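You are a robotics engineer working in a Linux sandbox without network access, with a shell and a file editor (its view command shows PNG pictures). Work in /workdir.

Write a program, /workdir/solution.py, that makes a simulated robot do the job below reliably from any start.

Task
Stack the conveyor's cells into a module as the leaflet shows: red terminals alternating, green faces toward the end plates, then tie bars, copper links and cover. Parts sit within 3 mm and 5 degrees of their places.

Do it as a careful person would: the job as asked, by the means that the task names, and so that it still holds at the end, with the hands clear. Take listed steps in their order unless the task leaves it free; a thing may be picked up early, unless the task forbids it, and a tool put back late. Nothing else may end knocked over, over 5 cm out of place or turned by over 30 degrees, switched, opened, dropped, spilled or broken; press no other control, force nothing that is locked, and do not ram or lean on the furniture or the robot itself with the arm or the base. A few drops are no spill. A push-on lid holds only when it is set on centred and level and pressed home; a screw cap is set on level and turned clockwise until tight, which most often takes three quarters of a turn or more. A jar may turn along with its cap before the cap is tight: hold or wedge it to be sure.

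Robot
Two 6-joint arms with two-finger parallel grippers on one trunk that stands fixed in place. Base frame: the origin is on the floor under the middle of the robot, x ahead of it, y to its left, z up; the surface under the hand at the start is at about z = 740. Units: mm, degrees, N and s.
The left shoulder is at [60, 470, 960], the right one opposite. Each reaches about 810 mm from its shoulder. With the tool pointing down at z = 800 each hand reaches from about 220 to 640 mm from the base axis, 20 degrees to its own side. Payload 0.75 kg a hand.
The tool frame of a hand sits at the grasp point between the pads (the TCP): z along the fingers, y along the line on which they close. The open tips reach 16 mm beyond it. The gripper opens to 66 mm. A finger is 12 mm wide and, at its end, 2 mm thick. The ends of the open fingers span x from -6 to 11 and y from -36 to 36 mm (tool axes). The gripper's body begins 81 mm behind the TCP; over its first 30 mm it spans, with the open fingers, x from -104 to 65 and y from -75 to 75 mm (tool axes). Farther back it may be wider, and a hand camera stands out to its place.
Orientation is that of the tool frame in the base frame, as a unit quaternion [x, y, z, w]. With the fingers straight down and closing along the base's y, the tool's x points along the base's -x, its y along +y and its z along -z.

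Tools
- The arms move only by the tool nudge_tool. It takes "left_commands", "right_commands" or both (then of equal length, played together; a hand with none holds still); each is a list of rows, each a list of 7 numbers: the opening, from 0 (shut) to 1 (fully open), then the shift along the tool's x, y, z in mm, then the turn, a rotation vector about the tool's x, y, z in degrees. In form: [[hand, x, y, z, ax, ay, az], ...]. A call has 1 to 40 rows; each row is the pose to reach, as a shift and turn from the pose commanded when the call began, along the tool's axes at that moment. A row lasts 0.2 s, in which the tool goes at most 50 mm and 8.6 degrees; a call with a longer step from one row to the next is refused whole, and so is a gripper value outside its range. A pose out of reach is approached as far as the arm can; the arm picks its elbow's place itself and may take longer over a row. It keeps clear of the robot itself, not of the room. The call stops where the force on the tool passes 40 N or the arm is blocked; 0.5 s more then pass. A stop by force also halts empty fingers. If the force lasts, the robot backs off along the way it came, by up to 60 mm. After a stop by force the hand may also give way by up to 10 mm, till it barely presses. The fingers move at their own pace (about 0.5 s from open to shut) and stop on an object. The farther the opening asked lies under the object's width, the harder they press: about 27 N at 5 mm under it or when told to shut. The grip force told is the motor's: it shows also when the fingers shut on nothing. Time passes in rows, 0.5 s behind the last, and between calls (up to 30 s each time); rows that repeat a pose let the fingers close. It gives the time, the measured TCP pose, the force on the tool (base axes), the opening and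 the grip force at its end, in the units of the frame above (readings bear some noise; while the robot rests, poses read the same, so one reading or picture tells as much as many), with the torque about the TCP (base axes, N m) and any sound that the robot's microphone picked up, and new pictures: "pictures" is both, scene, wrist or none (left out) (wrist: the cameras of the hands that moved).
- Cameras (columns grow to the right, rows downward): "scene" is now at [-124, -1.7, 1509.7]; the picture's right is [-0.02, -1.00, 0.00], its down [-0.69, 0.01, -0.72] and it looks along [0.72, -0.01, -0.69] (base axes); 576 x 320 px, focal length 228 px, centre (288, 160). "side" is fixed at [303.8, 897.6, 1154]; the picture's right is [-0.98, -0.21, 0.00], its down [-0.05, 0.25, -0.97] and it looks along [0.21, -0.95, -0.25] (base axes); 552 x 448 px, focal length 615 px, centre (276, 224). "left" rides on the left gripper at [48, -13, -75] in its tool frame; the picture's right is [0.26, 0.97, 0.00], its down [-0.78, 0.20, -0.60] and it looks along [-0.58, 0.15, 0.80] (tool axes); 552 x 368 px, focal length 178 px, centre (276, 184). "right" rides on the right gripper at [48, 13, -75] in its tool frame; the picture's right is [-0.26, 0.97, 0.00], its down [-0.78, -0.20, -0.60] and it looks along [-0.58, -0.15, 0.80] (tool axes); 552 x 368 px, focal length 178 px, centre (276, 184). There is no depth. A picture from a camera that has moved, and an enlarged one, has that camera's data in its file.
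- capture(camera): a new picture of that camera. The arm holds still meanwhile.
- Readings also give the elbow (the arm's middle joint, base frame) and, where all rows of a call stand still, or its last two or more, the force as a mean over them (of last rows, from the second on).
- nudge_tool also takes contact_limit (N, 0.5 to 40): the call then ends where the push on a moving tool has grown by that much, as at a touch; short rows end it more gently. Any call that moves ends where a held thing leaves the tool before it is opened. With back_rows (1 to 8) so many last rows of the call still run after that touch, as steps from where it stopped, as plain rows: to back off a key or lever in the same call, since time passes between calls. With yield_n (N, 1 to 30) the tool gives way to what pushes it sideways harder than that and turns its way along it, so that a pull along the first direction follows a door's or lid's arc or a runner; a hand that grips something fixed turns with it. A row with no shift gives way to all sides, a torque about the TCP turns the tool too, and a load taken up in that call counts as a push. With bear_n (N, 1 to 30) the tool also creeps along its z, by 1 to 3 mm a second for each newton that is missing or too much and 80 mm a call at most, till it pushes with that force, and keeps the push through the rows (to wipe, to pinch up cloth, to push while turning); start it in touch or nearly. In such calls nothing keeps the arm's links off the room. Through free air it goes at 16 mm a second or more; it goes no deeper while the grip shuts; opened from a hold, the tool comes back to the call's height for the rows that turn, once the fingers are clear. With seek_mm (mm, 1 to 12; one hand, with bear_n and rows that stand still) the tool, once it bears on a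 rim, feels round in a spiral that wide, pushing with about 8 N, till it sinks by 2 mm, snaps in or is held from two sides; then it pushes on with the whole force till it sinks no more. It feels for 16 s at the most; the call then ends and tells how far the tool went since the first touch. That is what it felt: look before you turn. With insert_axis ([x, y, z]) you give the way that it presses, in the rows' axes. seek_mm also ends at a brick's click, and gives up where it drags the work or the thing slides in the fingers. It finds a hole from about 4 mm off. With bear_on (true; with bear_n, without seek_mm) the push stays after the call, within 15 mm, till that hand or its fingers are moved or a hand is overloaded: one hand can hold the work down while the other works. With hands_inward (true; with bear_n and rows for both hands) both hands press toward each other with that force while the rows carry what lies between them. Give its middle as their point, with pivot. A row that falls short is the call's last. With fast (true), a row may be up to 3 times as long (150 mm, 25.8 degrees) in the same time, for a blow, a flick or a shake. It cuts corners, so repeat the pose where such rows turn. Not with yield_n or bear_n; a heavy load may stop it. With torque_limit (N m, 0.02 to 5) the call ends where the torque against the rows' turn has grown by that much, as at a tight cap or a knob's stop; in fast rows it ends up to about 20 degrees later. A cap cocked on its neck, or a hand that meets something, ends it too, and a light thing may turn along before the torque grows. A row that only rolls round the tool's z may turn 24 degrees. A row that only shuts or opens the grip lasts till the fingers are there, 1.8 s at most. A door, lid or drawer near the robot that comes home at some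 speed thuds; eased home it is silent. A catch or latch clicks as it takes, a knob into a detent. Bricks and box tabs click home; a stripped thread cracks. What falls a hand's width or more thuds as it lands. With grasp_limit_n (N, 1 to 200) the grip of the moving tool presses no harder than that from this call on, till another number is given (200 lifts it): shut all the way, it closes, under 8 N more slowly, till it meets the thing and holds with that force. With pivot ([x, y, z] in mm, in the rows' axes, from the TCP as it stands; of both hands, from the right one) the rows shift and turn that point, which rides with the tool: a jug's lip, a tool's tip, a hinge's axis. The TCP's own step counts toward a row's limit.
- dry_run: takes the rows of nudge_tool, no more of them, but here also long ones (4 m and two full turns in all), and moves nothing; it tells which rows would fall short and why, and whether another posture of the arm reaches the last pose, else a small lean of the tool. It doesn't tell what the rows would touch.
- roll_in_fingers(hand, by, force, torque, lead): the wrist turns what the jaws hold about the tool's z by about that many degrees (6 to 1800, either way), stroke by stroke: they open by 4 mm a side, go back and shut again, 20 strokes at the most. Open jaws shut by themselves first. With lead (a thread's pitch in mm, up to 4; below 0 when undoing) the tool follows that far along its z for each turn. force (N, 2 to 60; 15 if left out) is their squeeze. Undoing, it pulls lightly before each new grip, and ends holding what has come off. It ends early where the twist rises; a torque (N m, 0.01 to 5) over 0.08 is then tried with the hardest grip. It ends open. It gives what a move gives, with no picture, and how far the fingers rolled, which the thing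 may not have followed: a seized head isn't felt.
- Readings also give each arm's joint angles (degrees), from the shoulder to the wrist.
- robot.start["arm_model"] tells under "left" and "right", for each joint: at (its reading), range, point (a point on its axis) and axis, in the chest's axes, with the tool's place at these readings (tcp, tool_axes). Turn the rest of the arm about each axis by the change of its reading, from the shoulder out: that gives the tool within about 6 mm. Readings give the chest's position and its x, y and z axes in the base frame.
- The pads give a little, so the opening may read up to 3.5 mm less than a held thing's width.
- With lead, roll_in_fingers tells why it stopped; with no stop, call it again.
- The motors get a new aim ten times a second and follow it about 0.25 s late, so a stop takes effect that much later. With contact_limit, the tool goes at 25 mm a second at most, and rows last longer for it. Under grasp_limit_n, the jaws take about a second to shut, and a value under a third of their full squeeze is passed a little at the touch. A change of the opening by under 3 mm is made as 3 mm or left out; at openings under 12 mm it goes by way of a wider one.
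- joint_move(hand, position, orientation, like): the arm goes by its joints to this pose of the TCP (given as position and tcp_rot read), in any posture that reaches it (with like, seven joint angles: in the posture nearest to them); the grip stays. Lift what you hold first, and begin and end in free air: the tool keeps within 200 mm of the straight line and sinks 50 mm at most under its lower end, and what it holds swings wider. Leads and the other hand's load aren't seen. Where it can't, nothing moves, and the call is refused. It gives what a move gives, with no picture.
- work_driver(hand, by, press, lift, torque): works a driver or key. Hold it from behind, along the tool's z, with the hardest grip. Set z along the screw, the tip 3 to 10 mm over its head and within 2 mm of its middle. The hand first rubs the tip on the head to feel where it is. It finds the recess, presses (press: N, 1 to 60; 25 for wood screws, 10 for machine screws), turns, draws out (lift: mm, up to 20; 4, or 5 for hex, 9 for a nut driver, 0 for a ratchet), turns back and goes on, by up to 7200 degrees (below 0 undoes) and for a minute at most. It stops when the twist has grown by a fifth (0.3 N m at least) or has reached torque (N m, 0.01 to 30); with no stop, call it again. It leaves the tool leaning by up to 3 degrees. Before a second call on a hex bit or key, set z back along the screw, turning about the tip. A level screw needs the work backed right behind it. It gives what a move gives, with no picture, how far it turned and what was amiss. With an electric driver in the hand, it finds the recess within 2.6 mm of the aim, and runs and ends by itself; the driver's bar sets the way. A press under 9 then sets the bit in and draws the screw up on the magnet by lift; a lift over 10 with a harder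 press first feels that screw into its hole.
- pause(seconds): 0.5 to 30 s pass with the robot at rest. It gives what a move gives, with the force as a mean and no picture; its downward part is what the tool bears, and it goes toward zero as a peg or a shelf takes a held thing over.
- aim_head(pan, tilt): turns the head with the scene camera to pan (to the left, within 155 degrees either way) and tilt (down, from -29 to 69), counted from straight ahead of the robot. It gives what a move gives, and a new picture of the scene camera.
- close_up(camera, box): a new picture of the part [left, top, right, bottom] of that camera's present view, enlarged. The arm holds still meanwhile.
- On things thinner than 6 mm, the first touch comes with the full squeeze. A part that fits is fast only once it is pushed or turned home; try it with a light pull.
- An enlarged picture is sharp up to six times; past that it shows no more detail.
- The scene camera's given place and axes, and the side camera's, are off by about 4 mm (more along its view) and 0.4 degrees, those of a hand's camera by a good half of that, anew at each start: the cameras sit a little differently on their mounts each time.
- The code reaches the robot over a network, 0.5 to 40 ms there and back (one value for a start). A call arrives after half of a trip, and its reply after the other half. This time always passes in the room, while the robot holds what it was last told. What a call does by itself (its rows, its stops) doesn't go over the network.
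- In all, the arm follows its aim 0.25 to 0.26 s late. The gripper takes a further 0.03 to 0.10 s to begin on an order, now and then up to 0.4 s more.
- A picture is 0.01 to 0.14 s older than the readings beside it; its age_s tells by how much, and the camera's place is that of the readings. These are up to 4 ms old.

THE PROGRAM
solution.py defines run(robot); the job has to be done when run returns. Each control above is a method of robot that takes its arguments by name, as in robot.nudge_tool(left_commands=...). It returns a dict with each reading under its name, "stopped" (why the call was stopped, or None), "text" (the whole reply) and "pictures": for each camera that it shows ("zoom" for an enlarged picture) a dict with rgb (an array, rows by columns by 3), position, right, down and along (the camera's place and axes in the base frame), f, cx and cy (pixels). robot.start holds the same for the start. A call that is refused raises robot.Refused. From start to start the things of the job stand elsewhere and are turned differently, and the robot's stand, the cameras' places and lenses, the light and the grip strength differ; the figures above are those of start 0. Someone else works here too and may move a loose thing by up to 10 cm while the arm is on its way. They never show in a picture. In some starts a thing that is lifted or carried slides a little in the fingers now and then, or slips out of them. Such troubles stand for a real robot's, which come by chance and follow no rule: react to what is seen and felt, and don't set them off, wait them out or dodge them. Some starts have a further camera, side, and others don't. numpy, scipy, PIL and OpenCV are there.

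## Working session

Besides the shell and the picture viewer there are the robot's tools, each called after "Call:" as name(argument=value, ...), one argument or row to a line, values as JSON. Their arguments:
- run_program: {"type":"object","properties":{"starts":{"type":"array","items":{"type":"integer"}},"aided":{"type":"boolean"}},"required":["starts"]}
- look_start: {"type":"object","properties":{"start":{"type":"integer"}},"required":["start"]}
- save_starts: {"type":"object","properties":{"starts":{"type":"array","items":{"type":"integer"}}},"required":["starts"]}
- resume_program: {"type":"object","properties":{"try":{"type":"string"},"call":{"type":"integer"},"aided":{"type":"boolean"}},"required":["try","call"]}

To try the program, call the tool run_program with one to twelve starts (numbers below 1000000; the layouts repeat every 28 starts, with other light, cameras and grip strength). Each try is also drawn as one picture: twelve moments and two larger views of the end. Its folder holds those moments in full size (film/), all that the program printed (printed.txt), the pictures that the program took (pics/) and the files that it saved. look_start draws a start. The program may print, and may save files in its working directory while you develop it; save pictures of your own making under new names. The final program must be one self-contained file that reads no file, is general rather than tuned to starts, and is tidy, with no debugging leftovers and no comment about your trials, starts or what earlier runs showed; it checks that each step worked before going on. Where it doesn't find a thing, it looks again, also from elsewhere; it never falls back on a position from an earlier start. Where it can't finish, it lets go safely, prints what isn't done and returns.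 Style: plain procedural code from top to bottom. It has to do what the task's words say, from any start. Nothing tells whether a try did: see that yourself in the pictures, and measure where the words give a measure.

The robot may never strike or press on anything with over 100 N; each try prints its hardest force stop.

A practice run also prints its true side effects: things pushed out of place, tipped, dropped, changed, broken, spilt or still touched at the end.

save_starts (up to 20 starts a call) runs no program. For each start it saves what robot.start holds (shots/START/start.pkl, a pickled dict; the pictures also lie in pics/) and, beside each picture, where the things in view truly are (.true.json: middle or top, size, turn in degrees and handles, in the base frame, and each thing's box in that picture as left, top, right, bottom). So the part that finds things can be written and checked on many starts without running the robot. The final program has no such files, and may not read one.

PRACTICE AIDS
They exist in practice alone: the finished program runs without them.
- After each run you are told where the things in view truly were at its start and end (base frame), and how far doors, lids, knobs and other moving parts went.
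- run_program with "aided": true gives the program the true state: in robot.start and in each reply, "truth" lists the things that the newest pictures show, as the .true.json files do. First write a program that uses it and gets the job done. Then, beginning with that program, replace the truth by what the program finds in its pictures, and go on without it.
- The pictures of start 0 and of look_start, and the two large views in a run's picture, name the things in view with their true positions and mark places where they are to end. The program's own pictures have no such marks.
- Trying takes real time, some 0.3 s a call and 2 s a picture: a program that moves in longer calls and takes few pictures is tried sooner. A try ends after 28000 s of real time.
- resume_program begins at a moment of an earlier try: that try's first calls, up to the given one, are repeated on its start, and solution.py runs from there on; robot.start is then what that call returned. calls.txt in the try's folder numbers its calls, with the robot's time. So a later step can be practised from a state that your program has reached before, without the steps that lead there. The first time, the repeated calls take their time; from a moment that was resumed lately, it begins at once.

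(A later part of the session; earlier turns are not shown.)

```bash
cd /workdir && grep -v "hunt" runs/037_start69/out.txt | cut -c1-220 | head -120
```

```text
env {'OPENBLAS_NUM_THREADS': '1', 'OMP_NUM_THREADS': '1'} 2 2
scipy_openblas_set_num_threads64_ 1
scipy_openblas_set_num_threads 1
[[337.0, 263.0, 790.0], [409.0, 263.0, 790.0], [480.0, 263.0, 790.0], [552.0, 264.0, 790.0], [338.0, 430.0, 790.0], [409.0, 429.0, 790.0], [481.0, 429.0, 790.0], [553.0, 430.0, 790.0]] [458.06 -43.08 740.  ]
TOPPLE l c11 D49L8 q9>42H(-139,45,0) 22
  travel right 167.0 [[45.0, 42.0, 92.0], [45.0, 42.0, 92.0], [-12.0, 99.0, 91.0], [-12.0, 99.0, 91.0]] 
  travel left 29.0 [[-11.0, 98.0, 94.0], [-11.0, 98.0, 94.0], [-0.0, 116.0, 62.0], [-0.0, 116.0, 62.0]] 
  sight 0.89 [-0.45  0.55 -0.56  0.11 -0.19  0.06]
  gap 26.2 22.5 [-0.62 -0.63 -0.53  0.74  0.51 -0.13]
  held 0.79 [ 0.42 -0.26  0.32  0.09 -0.27 -0.22] [0.44 0.2  0.1  0.14 0.28 0.07] 1 26.2
  sink 5.9 3.3
  set [-2.46  1.82 -0.34  0.33  0.58 -0.48]
   >> 58 nudge_tool heard: thud
LOST cell [336.68 263.87 809.44]
  travel left 52.0 [[15.0, 92.0, 92.0], [15.0, 92.0, 92.0], [-10.0, 98.0, 94.0], [-10.0, 98.0, 94.0]] 
  trace 0.3 [ 0.45 -0.5 ] [267. 234. 790.] 0 [337. 264. 790.] 0 [0.08]
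  trace 0.3 [0.38 0.21] [346. 262. 790.] 1 [352. 268. 790.] 0 [0.18]
  trace 5 [0.48 0.26] [341. 255. 794.] 18 [337. 264. 790.] 0 [0.08]
  trace 5 [0.48 0.22] [340. 257. 795.] 16 [352. 268. 798.] 0 [0.32]
  trace 5 [0.49 0.22] [338. 261. 797.] 16 [353. 261. 800.] 9 [0.28]
  trace 5 [0.38 0.06] [296. 249. 827.] 34 [309. 247. 818.] 39 [0.47]
  trace 5 [0.47 0.22] [366. 256. 824.] 68 [379. 254. 823.] 83 [0.45]
  trace 5 [0.69 0.27] [277. 243. 854.] 72 [298. 255. 823.] 84 [0.33]
FOUND cell [277.27 242.67 853.56] 72 [-59.41 -21.2   44.12  98.08   6.92 133.65]
== lean call 63 t 119 wall 54 cpu 10 {'nudge_tool': 40, 'close_up': 5}
PLAN RISE l c9 h-47 slip -15 cell [277.27 242.67 853.56]
  travel left 31.0 [[-11.0, 98.0, 95.0], [-11.0, 98.0, 95.0], [30.0, 72.0, 101.0], [30.0, 72.0, 101.0]] 
  sight 0.23 [-25.36  -7.8   -0.19  -5.57   1.26  -1.17]
LOST cell [277.27 242.67 853.56]
carry: the cell is no longer there
FAILED
  travel left 44.0 [[30.0, 71.0, 101.0], [30.0, 71.0, 101.0], [-10.0, 98.0, 94.0], [-10.0, 98.0, 94.0]] 
  trace 0.3 [ 0.47 -0.46] [265. 234. 740.] 0 [277. 243. 740.] 0 [-0.43]
  trace 0.3 [0.37 0.23] [346. 262. 790.] 2 [332. 253. 790.] 0 [0.14]
  trace 5 [ 0.46 -0.65] [261. 252. 728.] 18 [277. 243. 740.] 0 [-0.43]
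  trace 5 [0.48 0.23] [335. 255. 802.] 16 [332. 253. 810.] 0 [0.3]
  trace 5 [0.54 0.06] [280. 240. 847.] 52 [307. 252. 819.] 44 [0.5]
  trace 5 [0.48 0.22] [335. 259. 802.] 15 [344. 253. 812.] 8 [0.27]
  trace 5 [0.49 0.29] [277. 243. 854.] 72 [296. 254. 823.] 80 [0.43]
  trace 5 [0.47 0.22] [364. 254. 829.] 68 [380. 255. 823.] 84 [0.44]
  travel left 75.0 [[-11.0, 98.0, 94.0], [-11.0, 98.0, 94.0], [-13.0, 123.0, 72.0], [-13.0, 123.0, 72.0]] 
  trace 0.3 [ 0.7  -0.21] [302. 238. 740.] 0 [277. 243. 740.] 0 [-0.2]
  trace 0.3 [ 0.5  -0.03] [344. 280. 790.] 0 [353. 273. 790.] 0 [0.06]
  trace 5 [ 0.56 -0.29] [292. 239. 743.] 6 [277. 243. 740.] 0 [-0.2]
  trace 5 [0.45 0.05] [343. 285. 800.] 7 [353. 273. 798.] 0 [0.11]
  trace 5 [ 0.62 -0.08] [328. 260. 818.] 36 [339. 270. 818.] 35 [0.14]
  trace 5 [ 0.5 -0.1] [282. 244. 808.] 10 [277. 243. 806.] 19 [0.]
  trace 5 [0.58 0.01] [278. 306. 890.] 91 [287. 301. 893.] 83 [0.11]
  trace 5 [0.28 0.  ] [366. 269. 889.] 88 [366. 278. 894.] 80 [0.06]
  travel left 56.0 [[-14.0, 123.0, 72.0], [-14.0, 123.0, 72.0], [-12.0, 122.0, 72.0], [-12.0, 122.0, 72.0]] 
  trace 0.3 [ 0.55 -0.06] [302. 282. 740.] 0 [277. 243. 740.] 0 [-0.07]
  trace 0.3 [ 0.47 -0.04] [325. 283. 790.] 1 [343. 267. 790.] 0 [0.11]
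  trace 5 [ 0.35 -0.31] [279. 248. 737.] 22 [277. 243. 740.] 0 [-0.07]
  trace 5 [0.67 0.07] [338. 261. 799.] 4 [343. 267. 798.] 0 [0.16]
  trace 5 [ 0.3  -0.05] [340. 297. 799.] 19 [344. 296. 802.] 17 [0.06]
  trace 5 [0.35 0.1 ] [350. 274. 803.] 35 [349. 279. 807.] 45 [0.22]
  trace 5 [ 0.59 -0.05] [300. 344. 894.] 98 [315. 348. 896.] 87 [0.11]
  trace 5 [ 0.15 -0.14] [244. 244. 857.] 83 [238. 247. 857.] 82 [0.]
  travel left 55.0 [[-11.0, 122.0, 72.0], [-11.0, 122.0, 72.0], [15.0, 89.0, 78.0], [15.0, 89.0, 78.0]] 
  trace 0.3 [ 0.52 -0.  ] [296. 256. 740.] 0 [277. 243. 740.] 0 [-0.03]
  trace 0.3 [0.37 0.12] [371. 225. 790.] 0 [371. 248. 790.] 0 [0.22]
  trace 5 [ 0.41 -0.03] [281. 243. 740.] 12 [277. 243. 740.] 0 [-0.03]
  trace 5 [0.3 0.2] [356. 238. 797.] 13 [371. 248. 810.] 0 [0.21]
  trace 5 [0.5  0.07] [312. 228. 828.] 37 [334. 246. 824.] 40 [0.36]
  trace 5 [0.41 0.38] [371. 260. 803.] 50 [372. 259. 807.] 45 [0.31]
  trace 5 [0.42 0.26] [299. 257. 817.] 89 [295. 261. 811.] 90 [0.51]
  trace 5 [0.39 0.41] [382. 258. 809.] 87 [384. 268. 811.] 87 [0.45]
  travel left 64.0 [[15.0, 89.0, 79.0], [15.0, 89.0, 79.0], [-10.0, 98.0, 94.0], [-10.0, 98.0, 94.0]] 
  travel right 152.0 [[-13.0, 100.0, 91.0], [-13.0, 100.0, 91.0], [9.0, 96.0, 73.0], [9.0, 96.0, 73.0]] 
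  trace 0.3 [ 0.07 -0.27] [277. 243. 740.] 0 [277. 243. 740.] 0 [-0.27]
  trace 0.3 [ 0.07 -0.48] [224. 247. 740.] 0 [224. 247. 740.] 0 [-0.48]
  trace 5 [ 0.   -0.27] [277. 243. 740.] 0 [277. 243. 740.] 0 [-0.27]
  trace 5 [0. 0.] [224. 247. 850.] 0 [224. 247. 850.] 0 [0.]
  trace 5 [0. 0.] [223. 252. 848.] 8 [223. 252. 848.] 8 [0.]
  trace 5 [0. 0.] [233. 248. 842.] 42 [233. 248. 842.] 42 [0.]
  trace 5 [0. 0.] [357. 220. 891.] 81 [357. 220. 891.] 81 [0.]
  trace 5 [0. 0.] [241. 253. 863.] 90 [241. 253. 863.] 90 [0.]
  travel right 151.0 [[10.0, 96.0, 72.0], [10.0, 96.0, 72.0], [-12.0, 99.0, 91.0], [-12.0, 99.0, 91.0]] 
  travel left 83.0 [[-10.0, 98.0, 94.0], [-10.0, 98.0, 94.0], [42.0, 43.0, 96.0], [42.0, 43.0, 96.0]] 
  trace 0.3 [0.07 0.  ] [277. 243. 740.] 0 [277. 243. 740.] 0 [0.]
  trace 0.3 [0.07 0.  ] [277. 243. 740.] 0 [277. 243. 740.] 0 [0.]
  trace 5 [0. 0.] [277. 243. 740.] 0 [277. 243. 740.] 0 [0.]
  trace 5 [0. 0.] [277. 243. 810.] 0 [277. 243. 810.] 0 [0.]
  trace 5 [0. 0.] [277. 243. 812.] 8 [277. 243. 812.] 8 [0.]
  trace 5 [0. 0.] [273. 243. 789.] 45 [273. 243. 789.] 45 [0.]
  trace 5 [0. 0.] [288. 241. 823.] 80 [288. 241. 823.] 80 [0.]
  trace 5 [0. 0.] [264. 245. 863.] 90 [264. 245. 863.] 90 [0.]
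  travel left 55.0 [[43.0, 43.0, 96.0], [43.0, 43.0, 96.0], [43.0, 42.0, 97.0], [43.0, 42.0, 97.0]] 
  trace 0.3 [0.07 0.  ] [277. 243. 740.] 0 [277. 243. 740.] 0 [0.]
  trace 0.3 [0.07 0.  ] [277. 243. 740.] 0 [277. 243. 740.] 0 [0.]
  trace 5 [0. 0.] [277. 243. 740.] 0 [277. 243. 740.] 0 [0.]
  trace 5 [0. 0.] [277. 243. 810.] 0 [277. 243. 810.] 0 [0.]
  trace 5 [0. 0.] [277. 243. 812.] 8 [277. 243. 812.] 8 [0.]
  trace 5 [0. 0.] [273. 243. 789.] 45 [273. 243. 789.] 45 [0.]
  trace 5 [0. 0.] [288. 241. 823.] 80 [288. 241. 823.] 80 [0.]
  trace 5 [0. 0.] [264. 245. 863.] 90 [264. 245. 863.] 90 [0.]
  travel left 58.0 [[43.0, 42.0, 97.0], [43.0, 42.0, 97.0], [-10.0, 98.0, 94.0], [-10.0, 98.0, 94.0]] 
  travel right 146.0 [[-13.0, 100.0, 91.0], [-13.0, 100.0, 91.0], [45.0, 39.0, 95.0], [45.0, 39.0, 95.0]] 
  trace 0.3 [0.07 0.  ] [277. 243. 740.] 0 [277. 243. 740.] 0 [0.]
  trace 0.3 [0.07 0.  ] [277. 243. 740.] 0 [277. 243. 740.] 0 [0.]
  trace 5 [0. 0.] [277. 243. 740.] 0 [277. 243. 740.] 0 [0.]
  trace 5 [0. 0.] [277. 243. 810.] 0 [277. 243. 810.] 0 [0.]
  trace 5 [0. 0.] [277. 243. 812.] 8 [277. 243. 812.] 8 [0.]
  trace 5 [0. 0.] [273. 243. 789.] 45 [273. 243. 789.] 45 [0.]
  trace 5 [0. 0.] [288. 241. 823.] 80 [288. 241. 823.] 80 [0.]
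  trace 5 [0. 0.] [264. 245. 863.] 90 [264. 245. 863.] 90 [0.]
  travel right 145.0 [[45.0, 38.0, 95.0], [45.0, 38.0, 95.0], [-16.0, 126.0, 69.0], [-16.0, 126.0, 69.0]] 
  trace 0.3 [0.07 0.  ] [277. 243. 740.] 0 [277. 243. 740.] 0 [0.]
  trace 0.3 [0.07 0.  ] [277. 243. 740.] 0 [277. 243. 740.] 0 [0.]
  trace 5 [0. 0.] [277. 243. 740.] 0 [277. 243. 740.] 0 [0.]
  trace 5 [0. 0.] [277. 243. 810.] 0 [277. 243. 810.] 0 [0.]
  trace 5 [0. 0.] [277. 243. 812.] 8 [277. 243. 812.] 8 [0.]
  trace 5 [0. 0.] [273. 243. 789.] 45 [273. 243. 789.] 45 [0.]
  trace 5 [0. 0.] [288. 241. 823.] 80 [288. 241. 823.] 80 [0.]
  trace 5 [0. 0.] [264. 245. 863.] 90 [264. 245. 863.] 90 [0.]
  travel right 188.0 [[-17.0, 125.0, 69.0], [-17.0, 125.0, 69.0], [44.0, 40.0, 94.0], [44.0, 40.0, 94.0]] 
  trace 0.3 [0.07 0.  ] [277. 243. 740.] 0 [277. 243. 740.] 0 [0.]
  trace 0.3 [0.07 0.  ] [277. 243. 740.] 0 [277. 243. 740.] 0 [0.]
  trace 5 [0. 0.] [277. 243. 740.] 0 [277. 243. 740.] 0 [0.]
  trace 5 [0. 0.] [277. 243. 810.] 0 [277. 243. 810.] 0 [0.]
```

View /workdir/runs/037_start69/film.png

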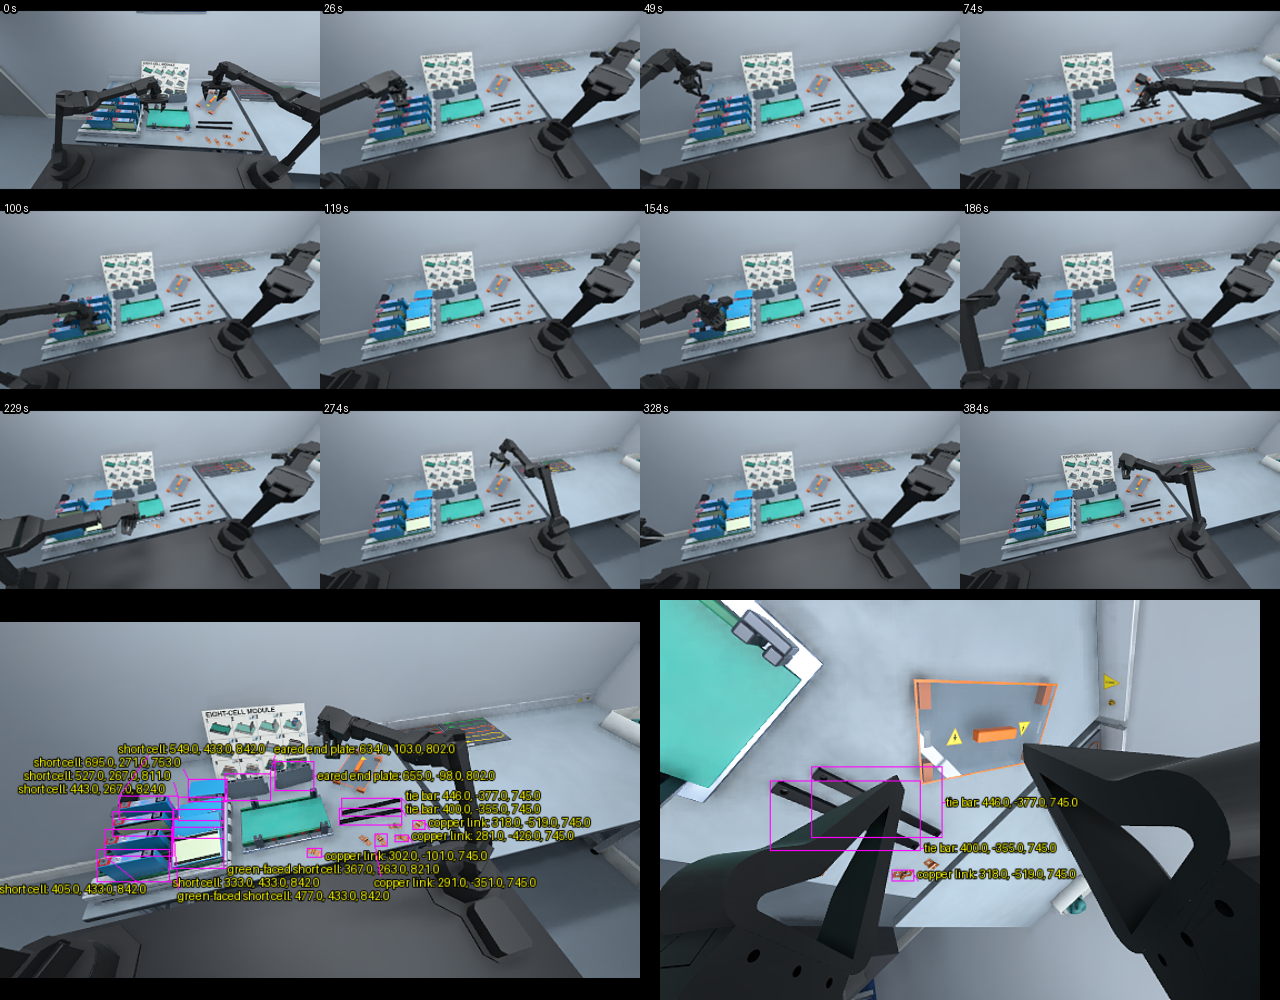

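```bash
cd /workdir && ./mk && cp vis.py models.py arm.py see.py move.py plan.py hand.py find.py job.py bak11/ && cat sm.sh
```

```text
#!/bin/sh
# sm.sh run start : condensed log
grep -E '^==|PLAN|RESULT|STOP|>>|LOST|FOUND|FAILED|not seen|Error|Not done|carry:|TUCK|NO PLAN|^[a-z_]+: ' runs/$1_start$2/out.txt | sed -E 's/ \{.*//; s/ wall.*//; s/  +/ /g; s/travel (left|right).*TUCK/TUCK/' | cut -c1-110 | awk '/^==/{printf "\n%s %s:", $2, $4; next} /^PLAN/{sub(/PLAN/,""); sub(/ (cell|end plate|tie bar|copper link|cover) \[.*/,""); printf "%s;", $0; next} /RESULT/{sub(/.*RESULT [a-z ]*/,""); printf " R %s;", $0; next} />>/{n++; if(n<4||!/out of reach/) printf "\n   %s\n", $0; next} {printf " {%s}", $0}' | cut -c1-${3:-700}
echo
```

Call:
run_program(
  starts=[68,69,49,51,39,13,12,36],
)

```text
start 68: the program ran to its end; ended at 1977 s after 1311 calls; force stops 0; side effects: none; picture: runs/038_start68/film.png
truly, at the start (base frame, mm): green-faced short cell middle [383.0, 17.0, 842.0], turned -180.0 degrees; short cell middle [455.0, 17.0, 842.0], turned -180.0 degrees; short cell middle [527.0, 17.0, 842.0], turned -180.0 degrees; short cell middle [599.0, 17.0, 842.0], turned -180.0 degrees; short cell middle [383.0, 183.0, 842.0], turned -180.0 degrees; short cell middle [455.0, 183.0, 842.0], turned -180.0 degrees; short cell middle [599.0, 183.0, 842.0], turned -180.0 degrees; green-faced short cell middle [527.0, 183.0, 842.0], turned -180.0 degrees; eared end plate middle [661.0, -400.0, 802.0], turned 17.0 degrees; tie bar middle [435.0, -624.0, 745.0], turned -91.0 degrees; eared end plate middle [668.0, -153.0, 802.0], turned -16.0 degrees; tie bar middle [556.0, -592.0, 745.0], turned -79.0 degrees; copper link middle [352.0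, -266.0, 745.0], turned -117.0 degrees; copper link middle [370.0, -508.0, 745.0], turned 114.0 degrees; copper link middle [321.0, -723.0, 745.0], turned -66.0 degrees; copper link middle [351.0, -830.0, 745.0], turned -57.0 degrees
truly, at the end (base frame, mm): green-faced short cell middle [504.0, -384.0, 816.0], turned -90.0 degrees; short cell middle [503.0, -330.0, 816.0], turned -90.0 degrees; short cell middle [504.0, -277.0, 816.0], turned -90.0 degrees; short cell middle [503.0, -224.0, 816.0], turned -90.0 degrees; short cell middle [503.0, -357.0, 816.0], turned 90.0 degrees; short cell middle [503.0, -304.0, 816.0], turned 90.0 degrees; short cell middle [503.0, -250.0, 816.0], turned 90.0 degrees; green-faced short cell middle [503.0, -196.0, 816.0], turned 90.0 degrees; eared end plate middle [502.0, -173.0, 826.0], turned 90.0 degrees; tie bar middle [529.0, -291.0, 861.0], turned -90.0 degrees; eared end plate middle [502.0, -407.0, 826.0], turned -90.0 degrees; tie bar middle [477.0, -290.0, 861.0], turned -90.0 degrees; copper link middle [559.0, -210.0, 864.0], turned 90.0 degrees; copper link middle [559.0, -264.0, 864.0], turned 91.0 degrees; copper link middle [447.0, -237.0, 864.0], turned -91.0 degrees; copper link middle [448.0, -290.0, 864.0], turned -91.0 degrees

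start 69: the program ran to its end; ended at 1595 s after 1042 calls; force stops 0; side effects: none; picture: runs/038_start69/film.png
truly, at the start (base frame, mm): green-faced short cell middle [333.0, 267.0, 842.0], turned -180.0 degrees; short cell middle [405.0, 267.0, 842.0], turned -180.0 degrees; short cell middle [477.0, 267.0, 842.0], turned -180.0 degrees; short cell middle [549.0, 267.0, 842.0], turned -180.0 degrees; short cell middle [333.0, 433.0, 842.0], turned -180.0 degrees; short cell middle [405.0, 433.0, 842.0], turned -180.0 degrees; short cell middle [549.0, 433.0, 842.0], turned -180.0 degrees; green-faced short cell middle [477.0, 433.0, 842.0], turned -180.0 degrees; eared end plate middle [655.0, -98.0, 802.0], turned 8.0 degrees; tie bar middle [400.0, -355.0, 745.0], turned -90.0 degrees; eared end plate middle [634.0, 103.0, 802.0], turned -2.0 degrees; tie bar middle [446.0, -377.0, 745.0], turned -88.0 degrees; copper link middle [281.0, -426.0, 745.0], turned -117.0 degrees; copper link middle [302.0, -101.0, 745.0], turned 56.0 degrees; copper link middle [291.0, -351.0, 745.0], turned 17.0 degrees; copper link middle [318.0, -519.0, 745.0], turned 113.0 degrees
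truly, at the end (base frame, mm): green-faced short cell middle [453.0, -135.0, 816.0], turned -90.0 degrees; short cell middle [453.0, -108.0, 816.0], turned 90.0 degrees; short cell middle [453.0, -82.0, 816.0], turned -90.0 degrees; short cell middle [453.0, -55.0, 816.0], turned 90.0 degrees; short cell middle [454.0, -28.0, 816.0], turned -90.0 degrees; short cell middle [453.0, -2.0, 816.0], turned 90.0 degrees; short cell middle [453.0, 25.0, 816.0], turned -90.0 degrees; green-faced short cell middle [453.0, 53.0, 816.0], turned 91.0 degrees; eared end plate middle [452.0, 77.0, 826.0], turned 90.0 degrees; tie bar middle [479.0, -39.0, 861.0], turned 90.0 degrees; eared end plate middle [453.0, -157.0, 826.0], turned -90.0 degrees; tie bar middle [427.0, -40.0, 861.0], turned 90.0 degrees; copper link middle [510.0, -121.0, 864.0], turned 89.0 degrees; copper link middle [509.0, -15.0, 864.0], turned 92.0 degrees; copper link middle [509.0, -68.0, 864.0], turned -91.0 degrees; copper link middle [398.0, -42.0, 864.0], turned 89.0 degrees

start 49: the program ran to its end; ended at 1274 s after 879 calls; force stops 0; side effects: none; picture: runs/038_start49/film.png
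truly, at the start (base frame, mm): green-faced short cell middle [333.0, 167.0, 842.0], turned -180.0 degrees; short cell middle [405.0, 167.0, 842.0], turned -180.0 degrees; short cell middle [477.0, 167.0, 842.0], turned -180.0 degrees; short cell middle [549.0, 167.0, 842.0], turned -180.0 degrees; short cell middle [333.0, 333.0, 842.0], turned -180.0 degrees; short cell middle [405.0, 333.0, 842.0], turned -180.0 degrees; short cell middle [549.0, 333.0, 842.0], turned -180.0 degrees; green-faced short cell middle [477.0, 333.0, 842.0], turned -180.0 degrees; eared end plate middle [672.0, -150.0, 802.0], turned -3.0 degrees; tie bar middle [517.0, -458.0, 745.0], turned -84.0 degrees; eared end plate middle [625.0, 3.0, 802.0], turned 3.0 degrees; tie bar middle [440.0, -471.0, 745.0], turned -87.0 degrees; copper link middle [304.0, -332.0, 745.0], turned -36.0 degrees; copper link middle [340.0, -427.0, 745.0], turned -158.0 degrees; copper link middle [392.0, -556.0, 745.0], turned 112.0 degrees; copper link middle [319.0, -546.0, 745.0], turned 58.0 degrees
truly, at the end (base frame, mm): green-faced short cell middle [452.0, -235.0, 816.0], turned -90.0 degrees; short cell middle [452.0, -208.0, 816.0], turned 90.0 degrees; short cell middle [452.0, -182.0, 816.0], turned -90.0 degrees; short cell middle [452.0, -155.0, 816.0], turned 90.0 degrees; short cell middle [453.0, -129.0, 816.0], turned -90.0 degrees; short cell middle [453.0, -102.0, 816.0], turned 90.0 degrees; short cell middle [453.0, -75.0, 816.0], turned -90.0 degrees; green-faced short cell middle [453.0, -48.0, 816.0], turned 90.0 degrees; eared end plate middle [453.0, -23.0, 826.0], turned -90.0 degrees; tie bar middle [517.0, -457.0, 745.0], turned -84.0 degrees; eared end plate middle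 [453.0, -257.0, 826.0], turned -90.0 degrees; tie bar middle [479.0, -139.0, 861.0], turned -90.0 degrees; copper link middle [304.0, -332.0, 745.0], turned -36.0 degrees; copper link middle [340.0, -427.0, 745.0], turned -158.0 degrees; copper link middle [392.0, -556.0, 745.0], turned 112.0 degrees; copper link middle [319.0, -546.0, 745.0], turned 58.0 degrees

start 51: the program ran to its end; ended at 1719 s after 1128 calls; force stops 0; side effects: none; picture: runs/038_start51/film.png
truly, at the start (base frame, mm): green-faced short cell middle [333.0, 167.0, 842.0], turned -180.0 degrees; short cell middle [405.0, 167.0, 842.0], turned -180.0 degrees; short cell middle [477.0, 167.0, 842.0], turned -180.0 degrees; short cell middle [549.0, 167.0, 842.0], turned -180.0 degrees; short cell middle [333.0, 333.0, 842.0], turned -180.0 degrees; short cell middle [405.0, 333.0, 842.0], turned -180.0 degrees; short cell middle [549.0, 333.0, 842.0], turned -180.0 degrees; green-faced short cell middle [477.0, 333.0, 842.0], turned -180.0 degrees; eared end plate middle [658.0, -234.0, 802.0], turned 7.0 degrees; tie bar middle [405.0, -474.0, 745.0], turned -91.0 degrees; eared end plate middle [619.0, -42.0, 802.0], turned -12.0 degrees; tie bar middle [459.0, -466.0, 745.0], turned -90.0 degrees; copper link middle [287.0, -311.0, 745.0], turned -48.0 degrees; copper link middle [349.0, -420.0, 745.0], turned -10.0 degrees; copper link middle [370.0, -679.0, 745.0], turned 127.0 degrees; copper link middle [292.0, -609.0, 745.0], turned 90.0 degrees
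truly, at the end (base frame, mm): green-faced short cell middle [452.0, -234.0, 816.0], turned -90.0 degrees; short cell middle [453.0, -207.0, 816.0], turned 90.0 degrees; short cell middle [452.0, -180.0, 816.0], turned -90.0 degrees; short cell middle [453.0, -154.0, 816.0], turned 90.0 degrees; short cell middle [452.0, -127.0, 816.0], turned -90.0 degrees; short cell middle [452.0, -100.0, 816.0], turned 90.0 degrees; short cell middle [453.0, -74.0, 816.0], turned -90.0 degrees; green-faced short cell middle [453.0, -47.0, 816.0], turned 90.0 degrees; eared end plate middle [452.0, -24.0, 826.0], turned -90.0 degrees; tie bar middle [479.0, -141.0, 861.0], turned -90.0 degrees; eared end plate middle [453.0, -257.0, 826.0], turned 90.0 degrees; tie bar middle [427.0, -141.0, 861.0], turned -90.0 degrees; copper link middle [509.0, -114.0, 864.0], turned -90.0 degrees; copper link middle [509.0, -167.0, 864.0], turned -93.0 degrees; copper link middle [398.0, -193.0, 864.0], turned 92.0 degrees; copper link middle [397.0, -141.0, 864.0], turned 91.0 degrees

start 39: the program ran to its end; ended at 1753 s after 1148 calls; force stops 0; side effects: none; picture: runs/038_start39/film.png
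truly, at the start (base frame, mm): green-faced short cell middle [333.0, 117.0, 842.0], turned -180.0 degrees; short cell middle [405.0, 117.0, 842.0], turned -180.0 degrees; short cell middle [477.0, 117.0, 842.0], turned -180.0 degrees; short cell middle [549.0, 117.0, 842.0], turned -180.0 degrees; short cell middle [333.0, 283.0, 842.0], turned -180.0 degrees; short cell middle [405.0, 283.0, 842.0], turned -180.0 degrees; short cell middle [549.0, 283.0, 842.0], turned -180.0 degrees; green-faced short cell middle [477.0, 283.0, 842.0], turned -180.0 degrees; eared end plate middle [637.0, -291.0, 802.0], turned -25.0 degrees; tie bar middle [402.0, -621.0, 745.0], turned 87.0 degrees; eared end plate middle [621.0, -85.0, 802.0], turned 27.0 degrees; tie bar middle [479.0, -534.0, 745.0], turned -91.0 degrees; copper link middle [310.0, -467.0, 745.0], turned -83.0 degrees; copper link middle [275.0, -156.0, 745.0], turned 63.0 degrees; copper link middle [333.0, -630.0, 745.0], turned -122.0 degrees; copper link middle [330.0, -699.0, 745.0], turned 144.0 degrees
truly, at the end (base frame, mm): green-faced short cell middle [453.0, -284.0, 816.0], turned -90.0 degrees; short cell middle [452.0, -258.0, 816.0], turned 90.0 degrees; short cell middle [453.0, -231.0, 816.0], turned -90.0 degrees; short cell middle [453.0, -151.0, 816.0], turned 90.0 degrees; short cell middle [453.0, -204.0, 816.0], turned 90.0 degrees; short cell middle [452.0, -178.0, 816.0], turned -90.0 degrees; short cell middle [453.0, -124.0, 816.0], turned -90.0 degrees; green-faced short cell middle [452.0, -97.0, 816.0], turned 90.0 degrees; eared end plate middle [454.0, -307.0, 826.0], turned -90.0 degrees; tie bar middle [428.0, -190.0, 861.0], turned 90.0 degrees; eared end plate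 middle [453.0, -73.0, 826.0], turned 90.0 degrees; tie bar middle [480.0, -189.0, 861.0], turned -90.0 degrees; copper link middle [510.0, -218.0, 864.0], turned -89.0 degrees; copper link middle [508.0, -111.0, 864.0], turned 92.0 degrees; copper link middle [397.0, -190.0, 864.0], turned -88.0 degrees; copper link middle [397.0, -244.0, 864.0], turned 87.0 degrees

start 13: the program ran to its end; ended at 1467 s after 965 calls; force stops 0; side effects: none; picture: runs/038_start13/film.png
truly, at the start (base frame, mm): green-faced short cell middle [333.0, 267.0, 842.0], turned -180.0 degrees; short cell middle [405.0, 267.0, 842.0], turned -180.0 degrees; short cell middle [477.0, 267.0, 842.0], turned -180.0 degrees; short cell middle [549.0, 267.0, 842.0], turned -180.0 degrees; short cell middle [333.0, 433.0, 842.0], turned -180.0 degrees; short cell middle [405.0, 433.0, 842.0], turned -180.0 degrees; short cell middle [549.0, 433.0, 842.0], turned -180.0 degrees; green-faced short cell middle [477.0, 433.0, 842.0], turned -180.0 degrees; eared end plate middle [655.0, -98.0, 802.0], turned 8.0 degrees; tie bar middle [400.0, -355.0, 745.0], turned -90.0 degrees; eared end plate middle [634.0, 103.0, 802.0], turned -2.0 degrees; tie bar middle [446.0, -377.0, 745.0], turned -88.0 degrees; copper link middle [281.0, -426.0, 745.0], turned -117.0 degrees; copper link middle [302.0, -101.0, 745.0], turned 56.0 degrees; copper link middle [291.0, -351.0, 745.0], turned 17.0 degrees; copper link middle [318.0, -519.0, 745.0], turned 113.0 degrees
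truly, at the end (base frame, mm): green-faced short cell middle [453.0, -134.0, 816.0], turned -90.0 degrees; short cell middle [453.0, -108.0, 816.0], turned 90.0 degrees; short cell middle [452.0, -81.0, 816.0], turned -90.0 degrees; short cell middle [453.0, -54.0, 816.0], turned 90.0 degrees; short cell middle [453.0, -27.0, 816.0], turned -90.0 degrees; short cell middle [454.0, -1.0, 816.0], turned 90.0 degrees; short cell middle [453.0, 26.0, 816.0], turned -90.0 degrees; green-faced short cell middle [453.0, 53.0, 816.0], turned 90.0 degrees; eared end plate middle [453.0, 77.0, 826.0], turned -90.0 degrees; tie bar middle [479.0, -40.0, 861.0], turned 90.0 degrees; eared end plate middle [454.0, -156.0, 826.0], turned 90.0 degrees; tie bar middle [427.0, -40.0, 861.0], turned 90.0 degrees; copper link middle [509.0, -121.0, 864.0], turned 89.0 degrees; copper link middle [509.0, -14.0, 864.0], turned 88.0 degrees; copper link middle [509.0, -68.0, 864.0], turned -93.0 degrees; copper link middle [397.0, -40.0, 864.0], turned 89.0 degrees

start 12: the program ran to its end; ended at 2012 s after 1333 calls; force stops 0; side effects: none; picture: runs/038_start12/film.png
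truly, at the start (base frame, mm): green-faced short cell middle [383.0, 17.0, 842.0], turned -180.0 degrees; short cell middle [455.0, 17.0, 842.0], turned -180.0 degrees; short cell middle [527.0, 17.0, 842.0], turned -180.0 degrees; short cell middle [599.0, 17.0, 842.0], turned -180.0 degrees; short cell middle [383.0, 183.0, 842.0], turned -180.0 degrees; short cell middle [455.0, 183.0, 842.0], turned -180.0 degrees; short cell middle [599.0, 183.0, 842.0], turned -180.0 degrees; green-faced short cell middle [527.0, 183.0, 842.0], turned -180.0 degrees; eared end plate middle [661.0, -400.0, 802.0], turned 17.0 degrees; tie bar middle [435.0, -624.0, 745.0], turned -91.0 degrees; eared end plate middle [668.0, -153.0, 802.0], turned -16.0 degrees; tie bar middle [556.0, -592.0, 745.0], turned -79.0 degrees; copper link middle [352.0, -266.0, 745.0], turned -117.0 degrees; copper link middle [370.0, -508.0, 745.0], turned 114.0 degrees; copper link middle [321.0, -723.0, 745.0], turned -66.0 degrees; copper link middle [351.0, -830.0, 745.0], turned -57.0 degrees
truly, at the end (base frame, mm): green-faced short cell middle [503.0, -384.0, 816.0], turned -90.0 degrees; short cell middle [504.0, -331.0, 816.0], turned -90.0 degrees; short cell middle [504.0, -277.0, 816.0], turned -90.0 degrees; short cell middle [503.0, -224.0, 816.0], turned -90.0 degrees; short cell middle [503.0, -358.0, 816.0], turned 90.0 degrees; short cell middle [502.0, -304.0, 816.0], turned 90.0 degrees; short cell middle [503.0, -251.0, 816.0], turned 90.0 degrees; green-faced short cell middle [503.0, -197.0, 816.0], turned 90.0 degrees; eared end plate middle [504.0, -173.0, 826.0], turned 90.0 degrees; tie bar middle [530.0, -290.0, 861.0], turned -90.0 degrees; eared end plate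 middle [504.0, -407.0, 826.0], turned -90.0 degrees; tie bar middle [478.0, -289.0, 861.0], turned -90.0 degrees; copper link middle [560.0, -263.0, 864.0], turned -89.0 degrees; copper link middle [559.0, -317.0, 864.0], turned 93.0 degrees; copper link middle [447.0, -237.0, 864.0], turned -89.0 degrees; copper link middle [448.0, -291.0, 864.0], turned -93.0 degrees

start 36: the program ran to its end; ended at 1534 s after 1053 calls; force stops 0; side effects: none; picture: runs/038_start36/film.png
truly, at the start (base frame, mm): green-faced short cell middle [333.0, 167.0, 842.0], turned -180.0 degrees; short cell middle [405.0, 167.0, 842.0], turned -180.0 degrees; short cell middle [477.0, 167.0, 842.0], turned -180.0 degrees; short cell middle [549.0, 167.0, 842.0], turned -180.0 degrees; short cell middle [333.0, 333.0, 842.0], turned -180.0 degrees; short cell middle [405.0, 333.0, 842.0], turned -180.0 degrees; short cell middle [549.0, 333.0, 842.0], turned -180.0 degrees; green-faced short cell middle [477.0, 333.0, 842.0], turned -180.0 degrees; eared end plate middle [637.0, -251.0, 802.0], turned -14.0 degrees; tie bar middle [412.0, -447.0, 745.0], turned -90.0 degrees; eared end plate middle [648.0, -44.0, 802.0], turned 10.0 degrees; tie bar middle [446.0, -455.0, 745.0], turned -90.0 degrees; copper link middle [288.0, -150.0, 745.0], turned 118.0 degrees; copper link middle [332.0, -481.0, 745.0], turned 138.0 degrees; copper link middle [338.0, -386.0, 745.0], turned -162.0 degrees; copper link middle [374.0, -658.0, 745.0], turned 69.0 degrees
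truly, at the end (base frame, mm): green-faced short cell middle [453.0, -235.0, 816.0], turned -90.0 degrees; short cell middle [452.0, -208.0, 816.0], turned 90.0 degrees; short cell middle [452.0, -182.0, 816.0], turned -90.0 degrees; short cell middle [452.0, -155.0, 816.0], turned 90.0 degrees; short cell middle [453.0, -129.0, 816.0], turned -90.0 degrees; short cell middle [452.0, -102.0, 816.0], turned 90.0 degrees; short cell middle [454.0, -75.0, 816.0], turned -89.0 degrees; green-faced short cell middle [454.0, -48.0, 816.0], turned 90.0 degrees; eared end plate middle [453.0, -257.0, 826.0], turned -90.0 degrees; tie bar middle [479.0, -140.0, 861.0], turned -90.0 degrees; eared end plate middle [453.0, -23.0, 826.0], turned -90.0 degrees; tie bar middle [427.0, -139.0, 861.0], turned 90.0 degrees; copper link middle [509.0, -61.0, 864.0], turned -91.0 degrees; copper link middle [397.0, -88.0, 864.0], turned 87.0 degrees; copper link middle [510.0, -221.0, 864.0], turned -88.0 degrees; copper link middle [397.0, -195.0, 864.0], turned 90.0 degrees
```

```bash
cd /workdir; for s in 68 69 49 51; do echo "#### $s"; ./sm.sh 038 $s 600; done
```

```text
#### 68

start 0:
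seen 9: {view_from: the viewpoint is out of reach} {view_from: the viewpoint is out of reach}
s0 38: r c21 DRAGL45x q61H>42H(140,94,0); r c13 L60x q42>19(41,-26,24); r c5 L8 q37>29; R 0.93 [ 0.13 -0.02 -0.07];
s1 120:
p 120: r c12 D39L23 q40H>51Ht21/59; R 0.85 [ 0.55 1.76 -0.09];
s2 164: l c13 D48L15 q31>38H(-123,306,50); r c11 D48L15a5 q43H>47Ht21/65; R 0.87 [-0.01 0.88 0.06];
s3 272: r c12 D39L23 q51H>56Ht21/48; R 0.89 [ 0.96 -1.51 0.21];
s4 333: l c13 D49L8 q30>48H(-123,331,50); r c10 D47L23 q45H>60Ht21/42; R 0.87 [-0.05 0.01 0.33];
s5 416: r c23 D37L45a10 q52H>55H(-16,-477,0); l c13 D50L0 q45H>48H(-123,306,50); r c9 D48L15 q45H>56Ht21/48; R 0.85 [0.48 0.56 0.42];
s6 524: l c24 D28L30a5 q47H>53H(-51,448,50); l c11 D49L8 q33>42H(-123,306,50); r c9 D49L8 q51H>54Ht21/52; {carry: the cell has slid in the fingers} {FAILED} r c10 D49L8 q50H>54Ht21/52; R 0.93 [ 0.46 -1.26 0.06];
s7 658: r c11 L15x q24>42(-18,-237,0); l c44 D11L45a14 q55H>64H(-160,92,0); r c7 D50L0 q25>50Ht18/59; {carry: the cell has slid in the fingers} {FAILED} r c7 D50L0 q25>50Ht18/59; R 0.89 [-0.01 -0.7 -0.09];
s8 772: l c14 D49L8a5 q39H>42H(-123,306,50); r c11 D49L8a5 q47H>51Ht21/57; R 0.75 [ 0.35 2.49 -0.22];
s9 887: r c14 L37x q34>41(44,-476,0); r c7 L8 q44>36; R 0.94 [ 0.08 -0.72 0.16];
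s10 946: r c4 L8 q30>37;
    >> 953 nudge_tool stopped in row 8 (right hand): the held thing left the tool; the commanded pose is now the 
 {STOP [ 446.24 -628.73 790.61] [-19. 26.59 108.45 -10.5 42.53 -98.08] 0.0} {carry: the part has slipped out of the fingers} {FAILED} {LOST tie bar [ 446.46 -628.89 769.65]} {FOUND tie bar [ 446.04 -628.11 739.86] 0 [ -0.42 0.78 -29.79 0.22 0.6 1.54]} r c4 L8 q34>33; R 0.92 [ 0.52 -0.42 0.18];
s11 1022: r c4 L8 q45>28; R 0.91 [ 0.57 -0.25 0.17];
s12 1059: r c6 L8 q35>45; R 0.89 [-0.38 -0.7 -0.29];
s13 1082: r c6 L8 q23>40; R 0.89 [-0.02 -0.82 0.42];
s14 1115: r c6 L8 q39>40; R 0.93 [-0.35 -0.3 1.13];
s15 1135: r c6 L8 q26>37; R 0.94 [ 0.32 -0.35 -0.02];
s16 1158: r c6 L8 q30>23; R 0.89 [ 0.54 -0.6 -0.83];
s17 1198: r c6 L8 q43>19; R 0.89 [ 1.25 0.25 -1.02];
s18 1225: r c23 L45a10 q30>32(-98,-207,0); r c6 L8 q23>19; R 0.94 [ 0.51 -0.42 0.64];
s19 1268: r c40 L45xa40 q63>50(63,-386,0); r c4 L8 q48>31; R 0.92 [-0.26 -0.04 -0.28];
end 1311:

#### 69

start 0:
seen 9:
s0 42: r c16 L52x q52H>60H(101,-195,0); l c14 L45x q53H>58H(1,-15,24); r c8 L15 q41>26; R 0.89 [-0.51 0.16 0.24];
s1 121:
p 121: l c13 D49L8 q9>42H(-139,45,0); r c10 D50L0 q48H>58Ht21/44; R 0.88 [-0.59 -1.02 0.11];
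s2 197: l c10 D47L23a5 q27>61Ht21/41; R 0.89 [ 0.02 -0.29 -0. ];
s3 260: l c10 D48L15 q27>57Ht21/47;
    >> 291 nudge_tool stopped in row 2 (left hand): the held thing left the tool; the commanded pose is now the m
 {STOP [474.55 23.89 902.77] [ 51.67 43.99 55.2 -17.54 65.8 -82.28] 0.0} {carry: the part has slipped out of the fingers} {FAILED} {LOST cell [489.1 10.88 846.87]} {FOUND cell [472.27 -9.41 763.96] 0 [-16.83 -20.29 -82.91 12.4 15.06 22.1 ]} r c12 D48L15 q52H>61Ht21/40; R 0.9 [ 0.27 -0.41 -0.09];
s4 376: l c8 D49L8 q46H>55Ht21/50; R 0.84 [ 0.45 -0.01 -0.38];
s5 427: l c8 D50L0 q2>54Ht21/50; R 0.9 [ 0.94 -1.3 -0.02];
s6 490: l c7 D49L8 q13>47Ht18/64; R 0.85 [ 0.49 -1.43 0.06];
s7 538: l c9 D49L8 q35>43Ht18/72; R 0.84 [ 0.71 -1.14 0.14];
s8 594: l c6 D49L8 q24>39Ht18/79; R 0.79 [ 0.54 -0.89 0.85];
s9 660: r c13 L8x q43>47H(-139,75,0); l c7 L8 q42>43; R 0.93 [-0.78 0.13 -0.06];
s10 712: r c5 L15 q29>48; R 0.93 [-0.13 2.33 -0.3 ];
s11 746: r c4 L8 q31>43; R 0.93 [-0.4 1.07 0.1 ];
s12 780: r c18 L8 q23>50(-159,15,0); l c9 L30 q42>49; R 0.92 [-0.19 -0.4 0.12];
s13 817: r c15 L15x q38>33(21,-225,0); r c8 L30 q37>51; R 0.9 [ 0.05 -1.38 0.98];
s14 863: r c6 L15 q22>50; R 0.9 [ 0.15 -0.24 -0.72];
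s15 888: r c6 L15 q17>41; R 0.9 [ 0.65 0.13 -0.84];
s16 917: r c6 L15 q21>44; R 0.92 [ 0.54 -2.1 -1.14];
s17 945: r c6 L8 q18>39; R 0.89 [ 0.66 -0.94 -1.2 ];
s18 977: r c6 L8 q22>39; R 0.9 [ 0.43 -0.17 1.27];
s19 1002: r c5 L15 q59>42; R 0.9 [-0.49 0.21 -0.05];
end 1042:

#### 49

start 0:
seen 9:
s0 42: r c39 L52a32 q59H>62H(161,27,0); r c14 DRAGL30x q54H>30(141,-153,0);
    >> 68 nudge_tool stopped in row 5 (right hand): the held thing left the tool; the commanded pose is now the m
 {STOP [ 611.77 -110.89 892.85] [ 38.22 54.28 39.6 -19.97 63.43 -137.92] 0.0} {carry: the part has slipped out of the fingers} {FAILED} {LOST end plate [ 617.82 -110.71 766.91]} {FOUND end plate [ 618.98 -112.53 739.9 ] 0 [ 1.16 -1.82 -27.02 -0.08 -0.14 -0.62]} r c14 DRAGL37x q51H>28(141,-153,0); r c7 L15 q46>17; R 0.94 [-0.33 0.04 0.2 ];
s1 135: r c18 L45x q55H>57(80,-513,0);
p 152: r c11 L8x q39>28(-59,-243,0); l c12 D49L8 q18>52H(-139,87,0); r c8 D49L8 q35>46Ht21/67; R 0.88 [-0.42 -0.09 0.12];
s2 242: l c12 D49L8 q26>52H(-139,87,0); r c8 D49L8 q35>41Ht21/76; R 0.86 [-0.15 -0.09 0.2 ];
s3 326: l c13 D39L23 q32>57H(-19,87,24); r c9 D49L8 q46H>55Ht21/50; R 0.83 [-0.2 0.73 0.52];
s4 402: l c14 D48L15 q47H>53H(-139,57,0); r c7 D50L0 q35>54Ht21/51; R 0.91 [-0.4 -1.11 0.28];
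s5 492: l c13 D46L30 q5>63Ht21/38; R 0.85 [ 0.27 -1.3 0.26];
s6 565: l c9 D48L15 q19>61Ht21/39; R 0.81 [ 0.29 -2.16 0.2 ];
s7 610: l c11 D48L15 q36H>56Ht18/47; R 0.87 [-0.05 -2.4 0.17];
s8 719: l c6 D49L8 q27>54Ht18/50; R 0.79 [ 0.01 -1.13 -0.12];
s9 791: r c7 L15 q48>48H; R 0.92 [-0.42 0.12 0.14];
s10 825: r c4 L8 q28>46; R 0.9 [-0.21 2.4 -0.09];
s11 864: r c4 L8 q38>37;
    >> 870 nudge_tool stopped in row 6 (right hand): the held thing left the tool; the commanded pose is now the 
 {STOP [ 520.38 -454.6 786.13] [ 5.03 35.55 92.49 -9.43 52.37 -86.24] 0.0} {carry: the part has slipped out of the fingers} {FAILED} {LOST tie bar [ 520.61 -456.89 766.1 ]} {FOUND tie bar [ 522.03 -460.19 732.46] 10 [ 1.43 -3.3 -33.64 14.99 2.16 179.29]} {NO PLAN tie bar [ 522.03 -460.19 732.46]} {build: no tie bar could be put in its place} {Not done, as these parts are missing: tie bar, copper link, copper link, copper link, copper link, copper link}
end 879:

#### 51

start 0:
seen 9: {view_from: the viewpoint is out of reach}
s0 40: r c12 L45x q38>33(141,-173,0);
    >> 47 nudge_tool stopped in row 6 (right hand): the held thing left the tool; the commanded pose is now the m
 {STOP [ 655.51 -226.91 895.37] [ 27.99 35.93 80.2 -38.17 21.76 -134.53] 0.0} {carry: the part has slipped out of the fingers} {FAILED} {LOST end plate [ 666.45 -225.29 770. ]} {FOUND end plate [ 658.94 -228.32 739.82] 0 [ -7.51 -3.03 -30.18 -0.16 0.57 0.18]} r c12 L37x q40H>44(141,-173,0); r c22 DRAGL45 q63H>55H(141,37,0); r c14 L37x q47H>51(-39,-24,24); r c5 L8 q30>27; R 0.92 [0.44 0.12 0.16];
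s1 136:
p 136: l c12 D49L8 q18>50H(-139,96,0); r c8 D49L8 q36>45Ht21/70; R 0.84 [0.14 1.11 0.01];
s2 209: l c12 D49L8 q26>50H(-139,96,0); r c8 D49L8 q36>41Ht21/78; R 0.81 [ 1.07 1.43 -0.01];
s3 310: l c13 D49L8 q37H>50H(-139,96,0); r c7 D49L8 q36>53Ht21/54; R 0.8 [-0.08 0.21 0.28];
s4 380: l c15 D49L8a5 q46H>50H(-139,96,0); r c9 D50L0 q40H>53Ht21/53; {carry: the cell has slid in the fingers} {FAILED} r c9 D49L8a5 q35>49Ht21/62; R 0.82 [-0.09 1.21 0.55];
s5 483: l c14 D49L8 q4>50H(-139,96,0); r c9 D49L8 q45H>54Ht21/52;
    >> 520 nudge_tool heard: thud | stopped in row 3 (right hand): the held thing left the tool; the commanded po
 {STOP [331.72 -35.64 933.86] [ 62.09 44.27 47.11 -8.71 98.61 -52.21] 0.0} {carry: the part has slipped out of the fingers} {FAILED} {LOST cell [326.67 -43.77 874.69]} {FOUND cell [308.99 -47.03 739.92] 0 [ -17.68 -3.26 -134.77 6.18 -5.8 -7.16]} r c9 D50L0a5 q36>59Ht21/41; R 0.77 [-0.04 -0.01 0.63];
s6 571: l c10 D48L15 q20>61Ht21/37; {carry: the cell has slid in the fingers} {FAILED} l c10 D47L23a5 q20>57Ht21/47; R 0.84 [-0.1 -0.17 0.39];
s7 653: l c11 D48L15 q37H>54Ht21/52; R 0.84 [0.73 0.49 0.01];
s8 730: l c7 D49L8 q28>52Ht21/54; R 0.81 [-0.17 0. 0.03];
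s9 792: r c9 L15 q34>48H; R 0.88 [-0.46 0.34 -0.02];
s10 832: r c4 L8 q23>44; R 0.91 [-0.05 1.75 0.3 ];
s11 852: r c4 L8 q29>36; R 0.9 [ 0.35 -0.17 0.58];
s12 877: r c10 L15 q26>50; R 0.89 [-0.13 0.25 0.68];
s13 918: r c7 L0 q17>50; R 0.93 [ 0.04 -0.16 -0.11];
s14 946: r c6 L8 q21>38; R 0.87 [-0.01 0.34 -2.18];
s15 975: r c11 L23x q19>35(-58,-234,0); r c6 L8 q23>32; R 0.88 [-0.05 0.53 -2.14];
s16 1009: r c6 L8 q18>40; R 0.89 [ 0.11 0.81 -1.29];
s17 1038: r c6 L8 q17>25; R 0.89 [0.16 0.38 0.22];
s18 1066: r c6 L8 q29>19; R 0.89 [0.78 1.29 1.63];
s19 1090: r c4 L8 q48>38; R 0.91 [0.75 0.87 0.15];
end 1128:
```

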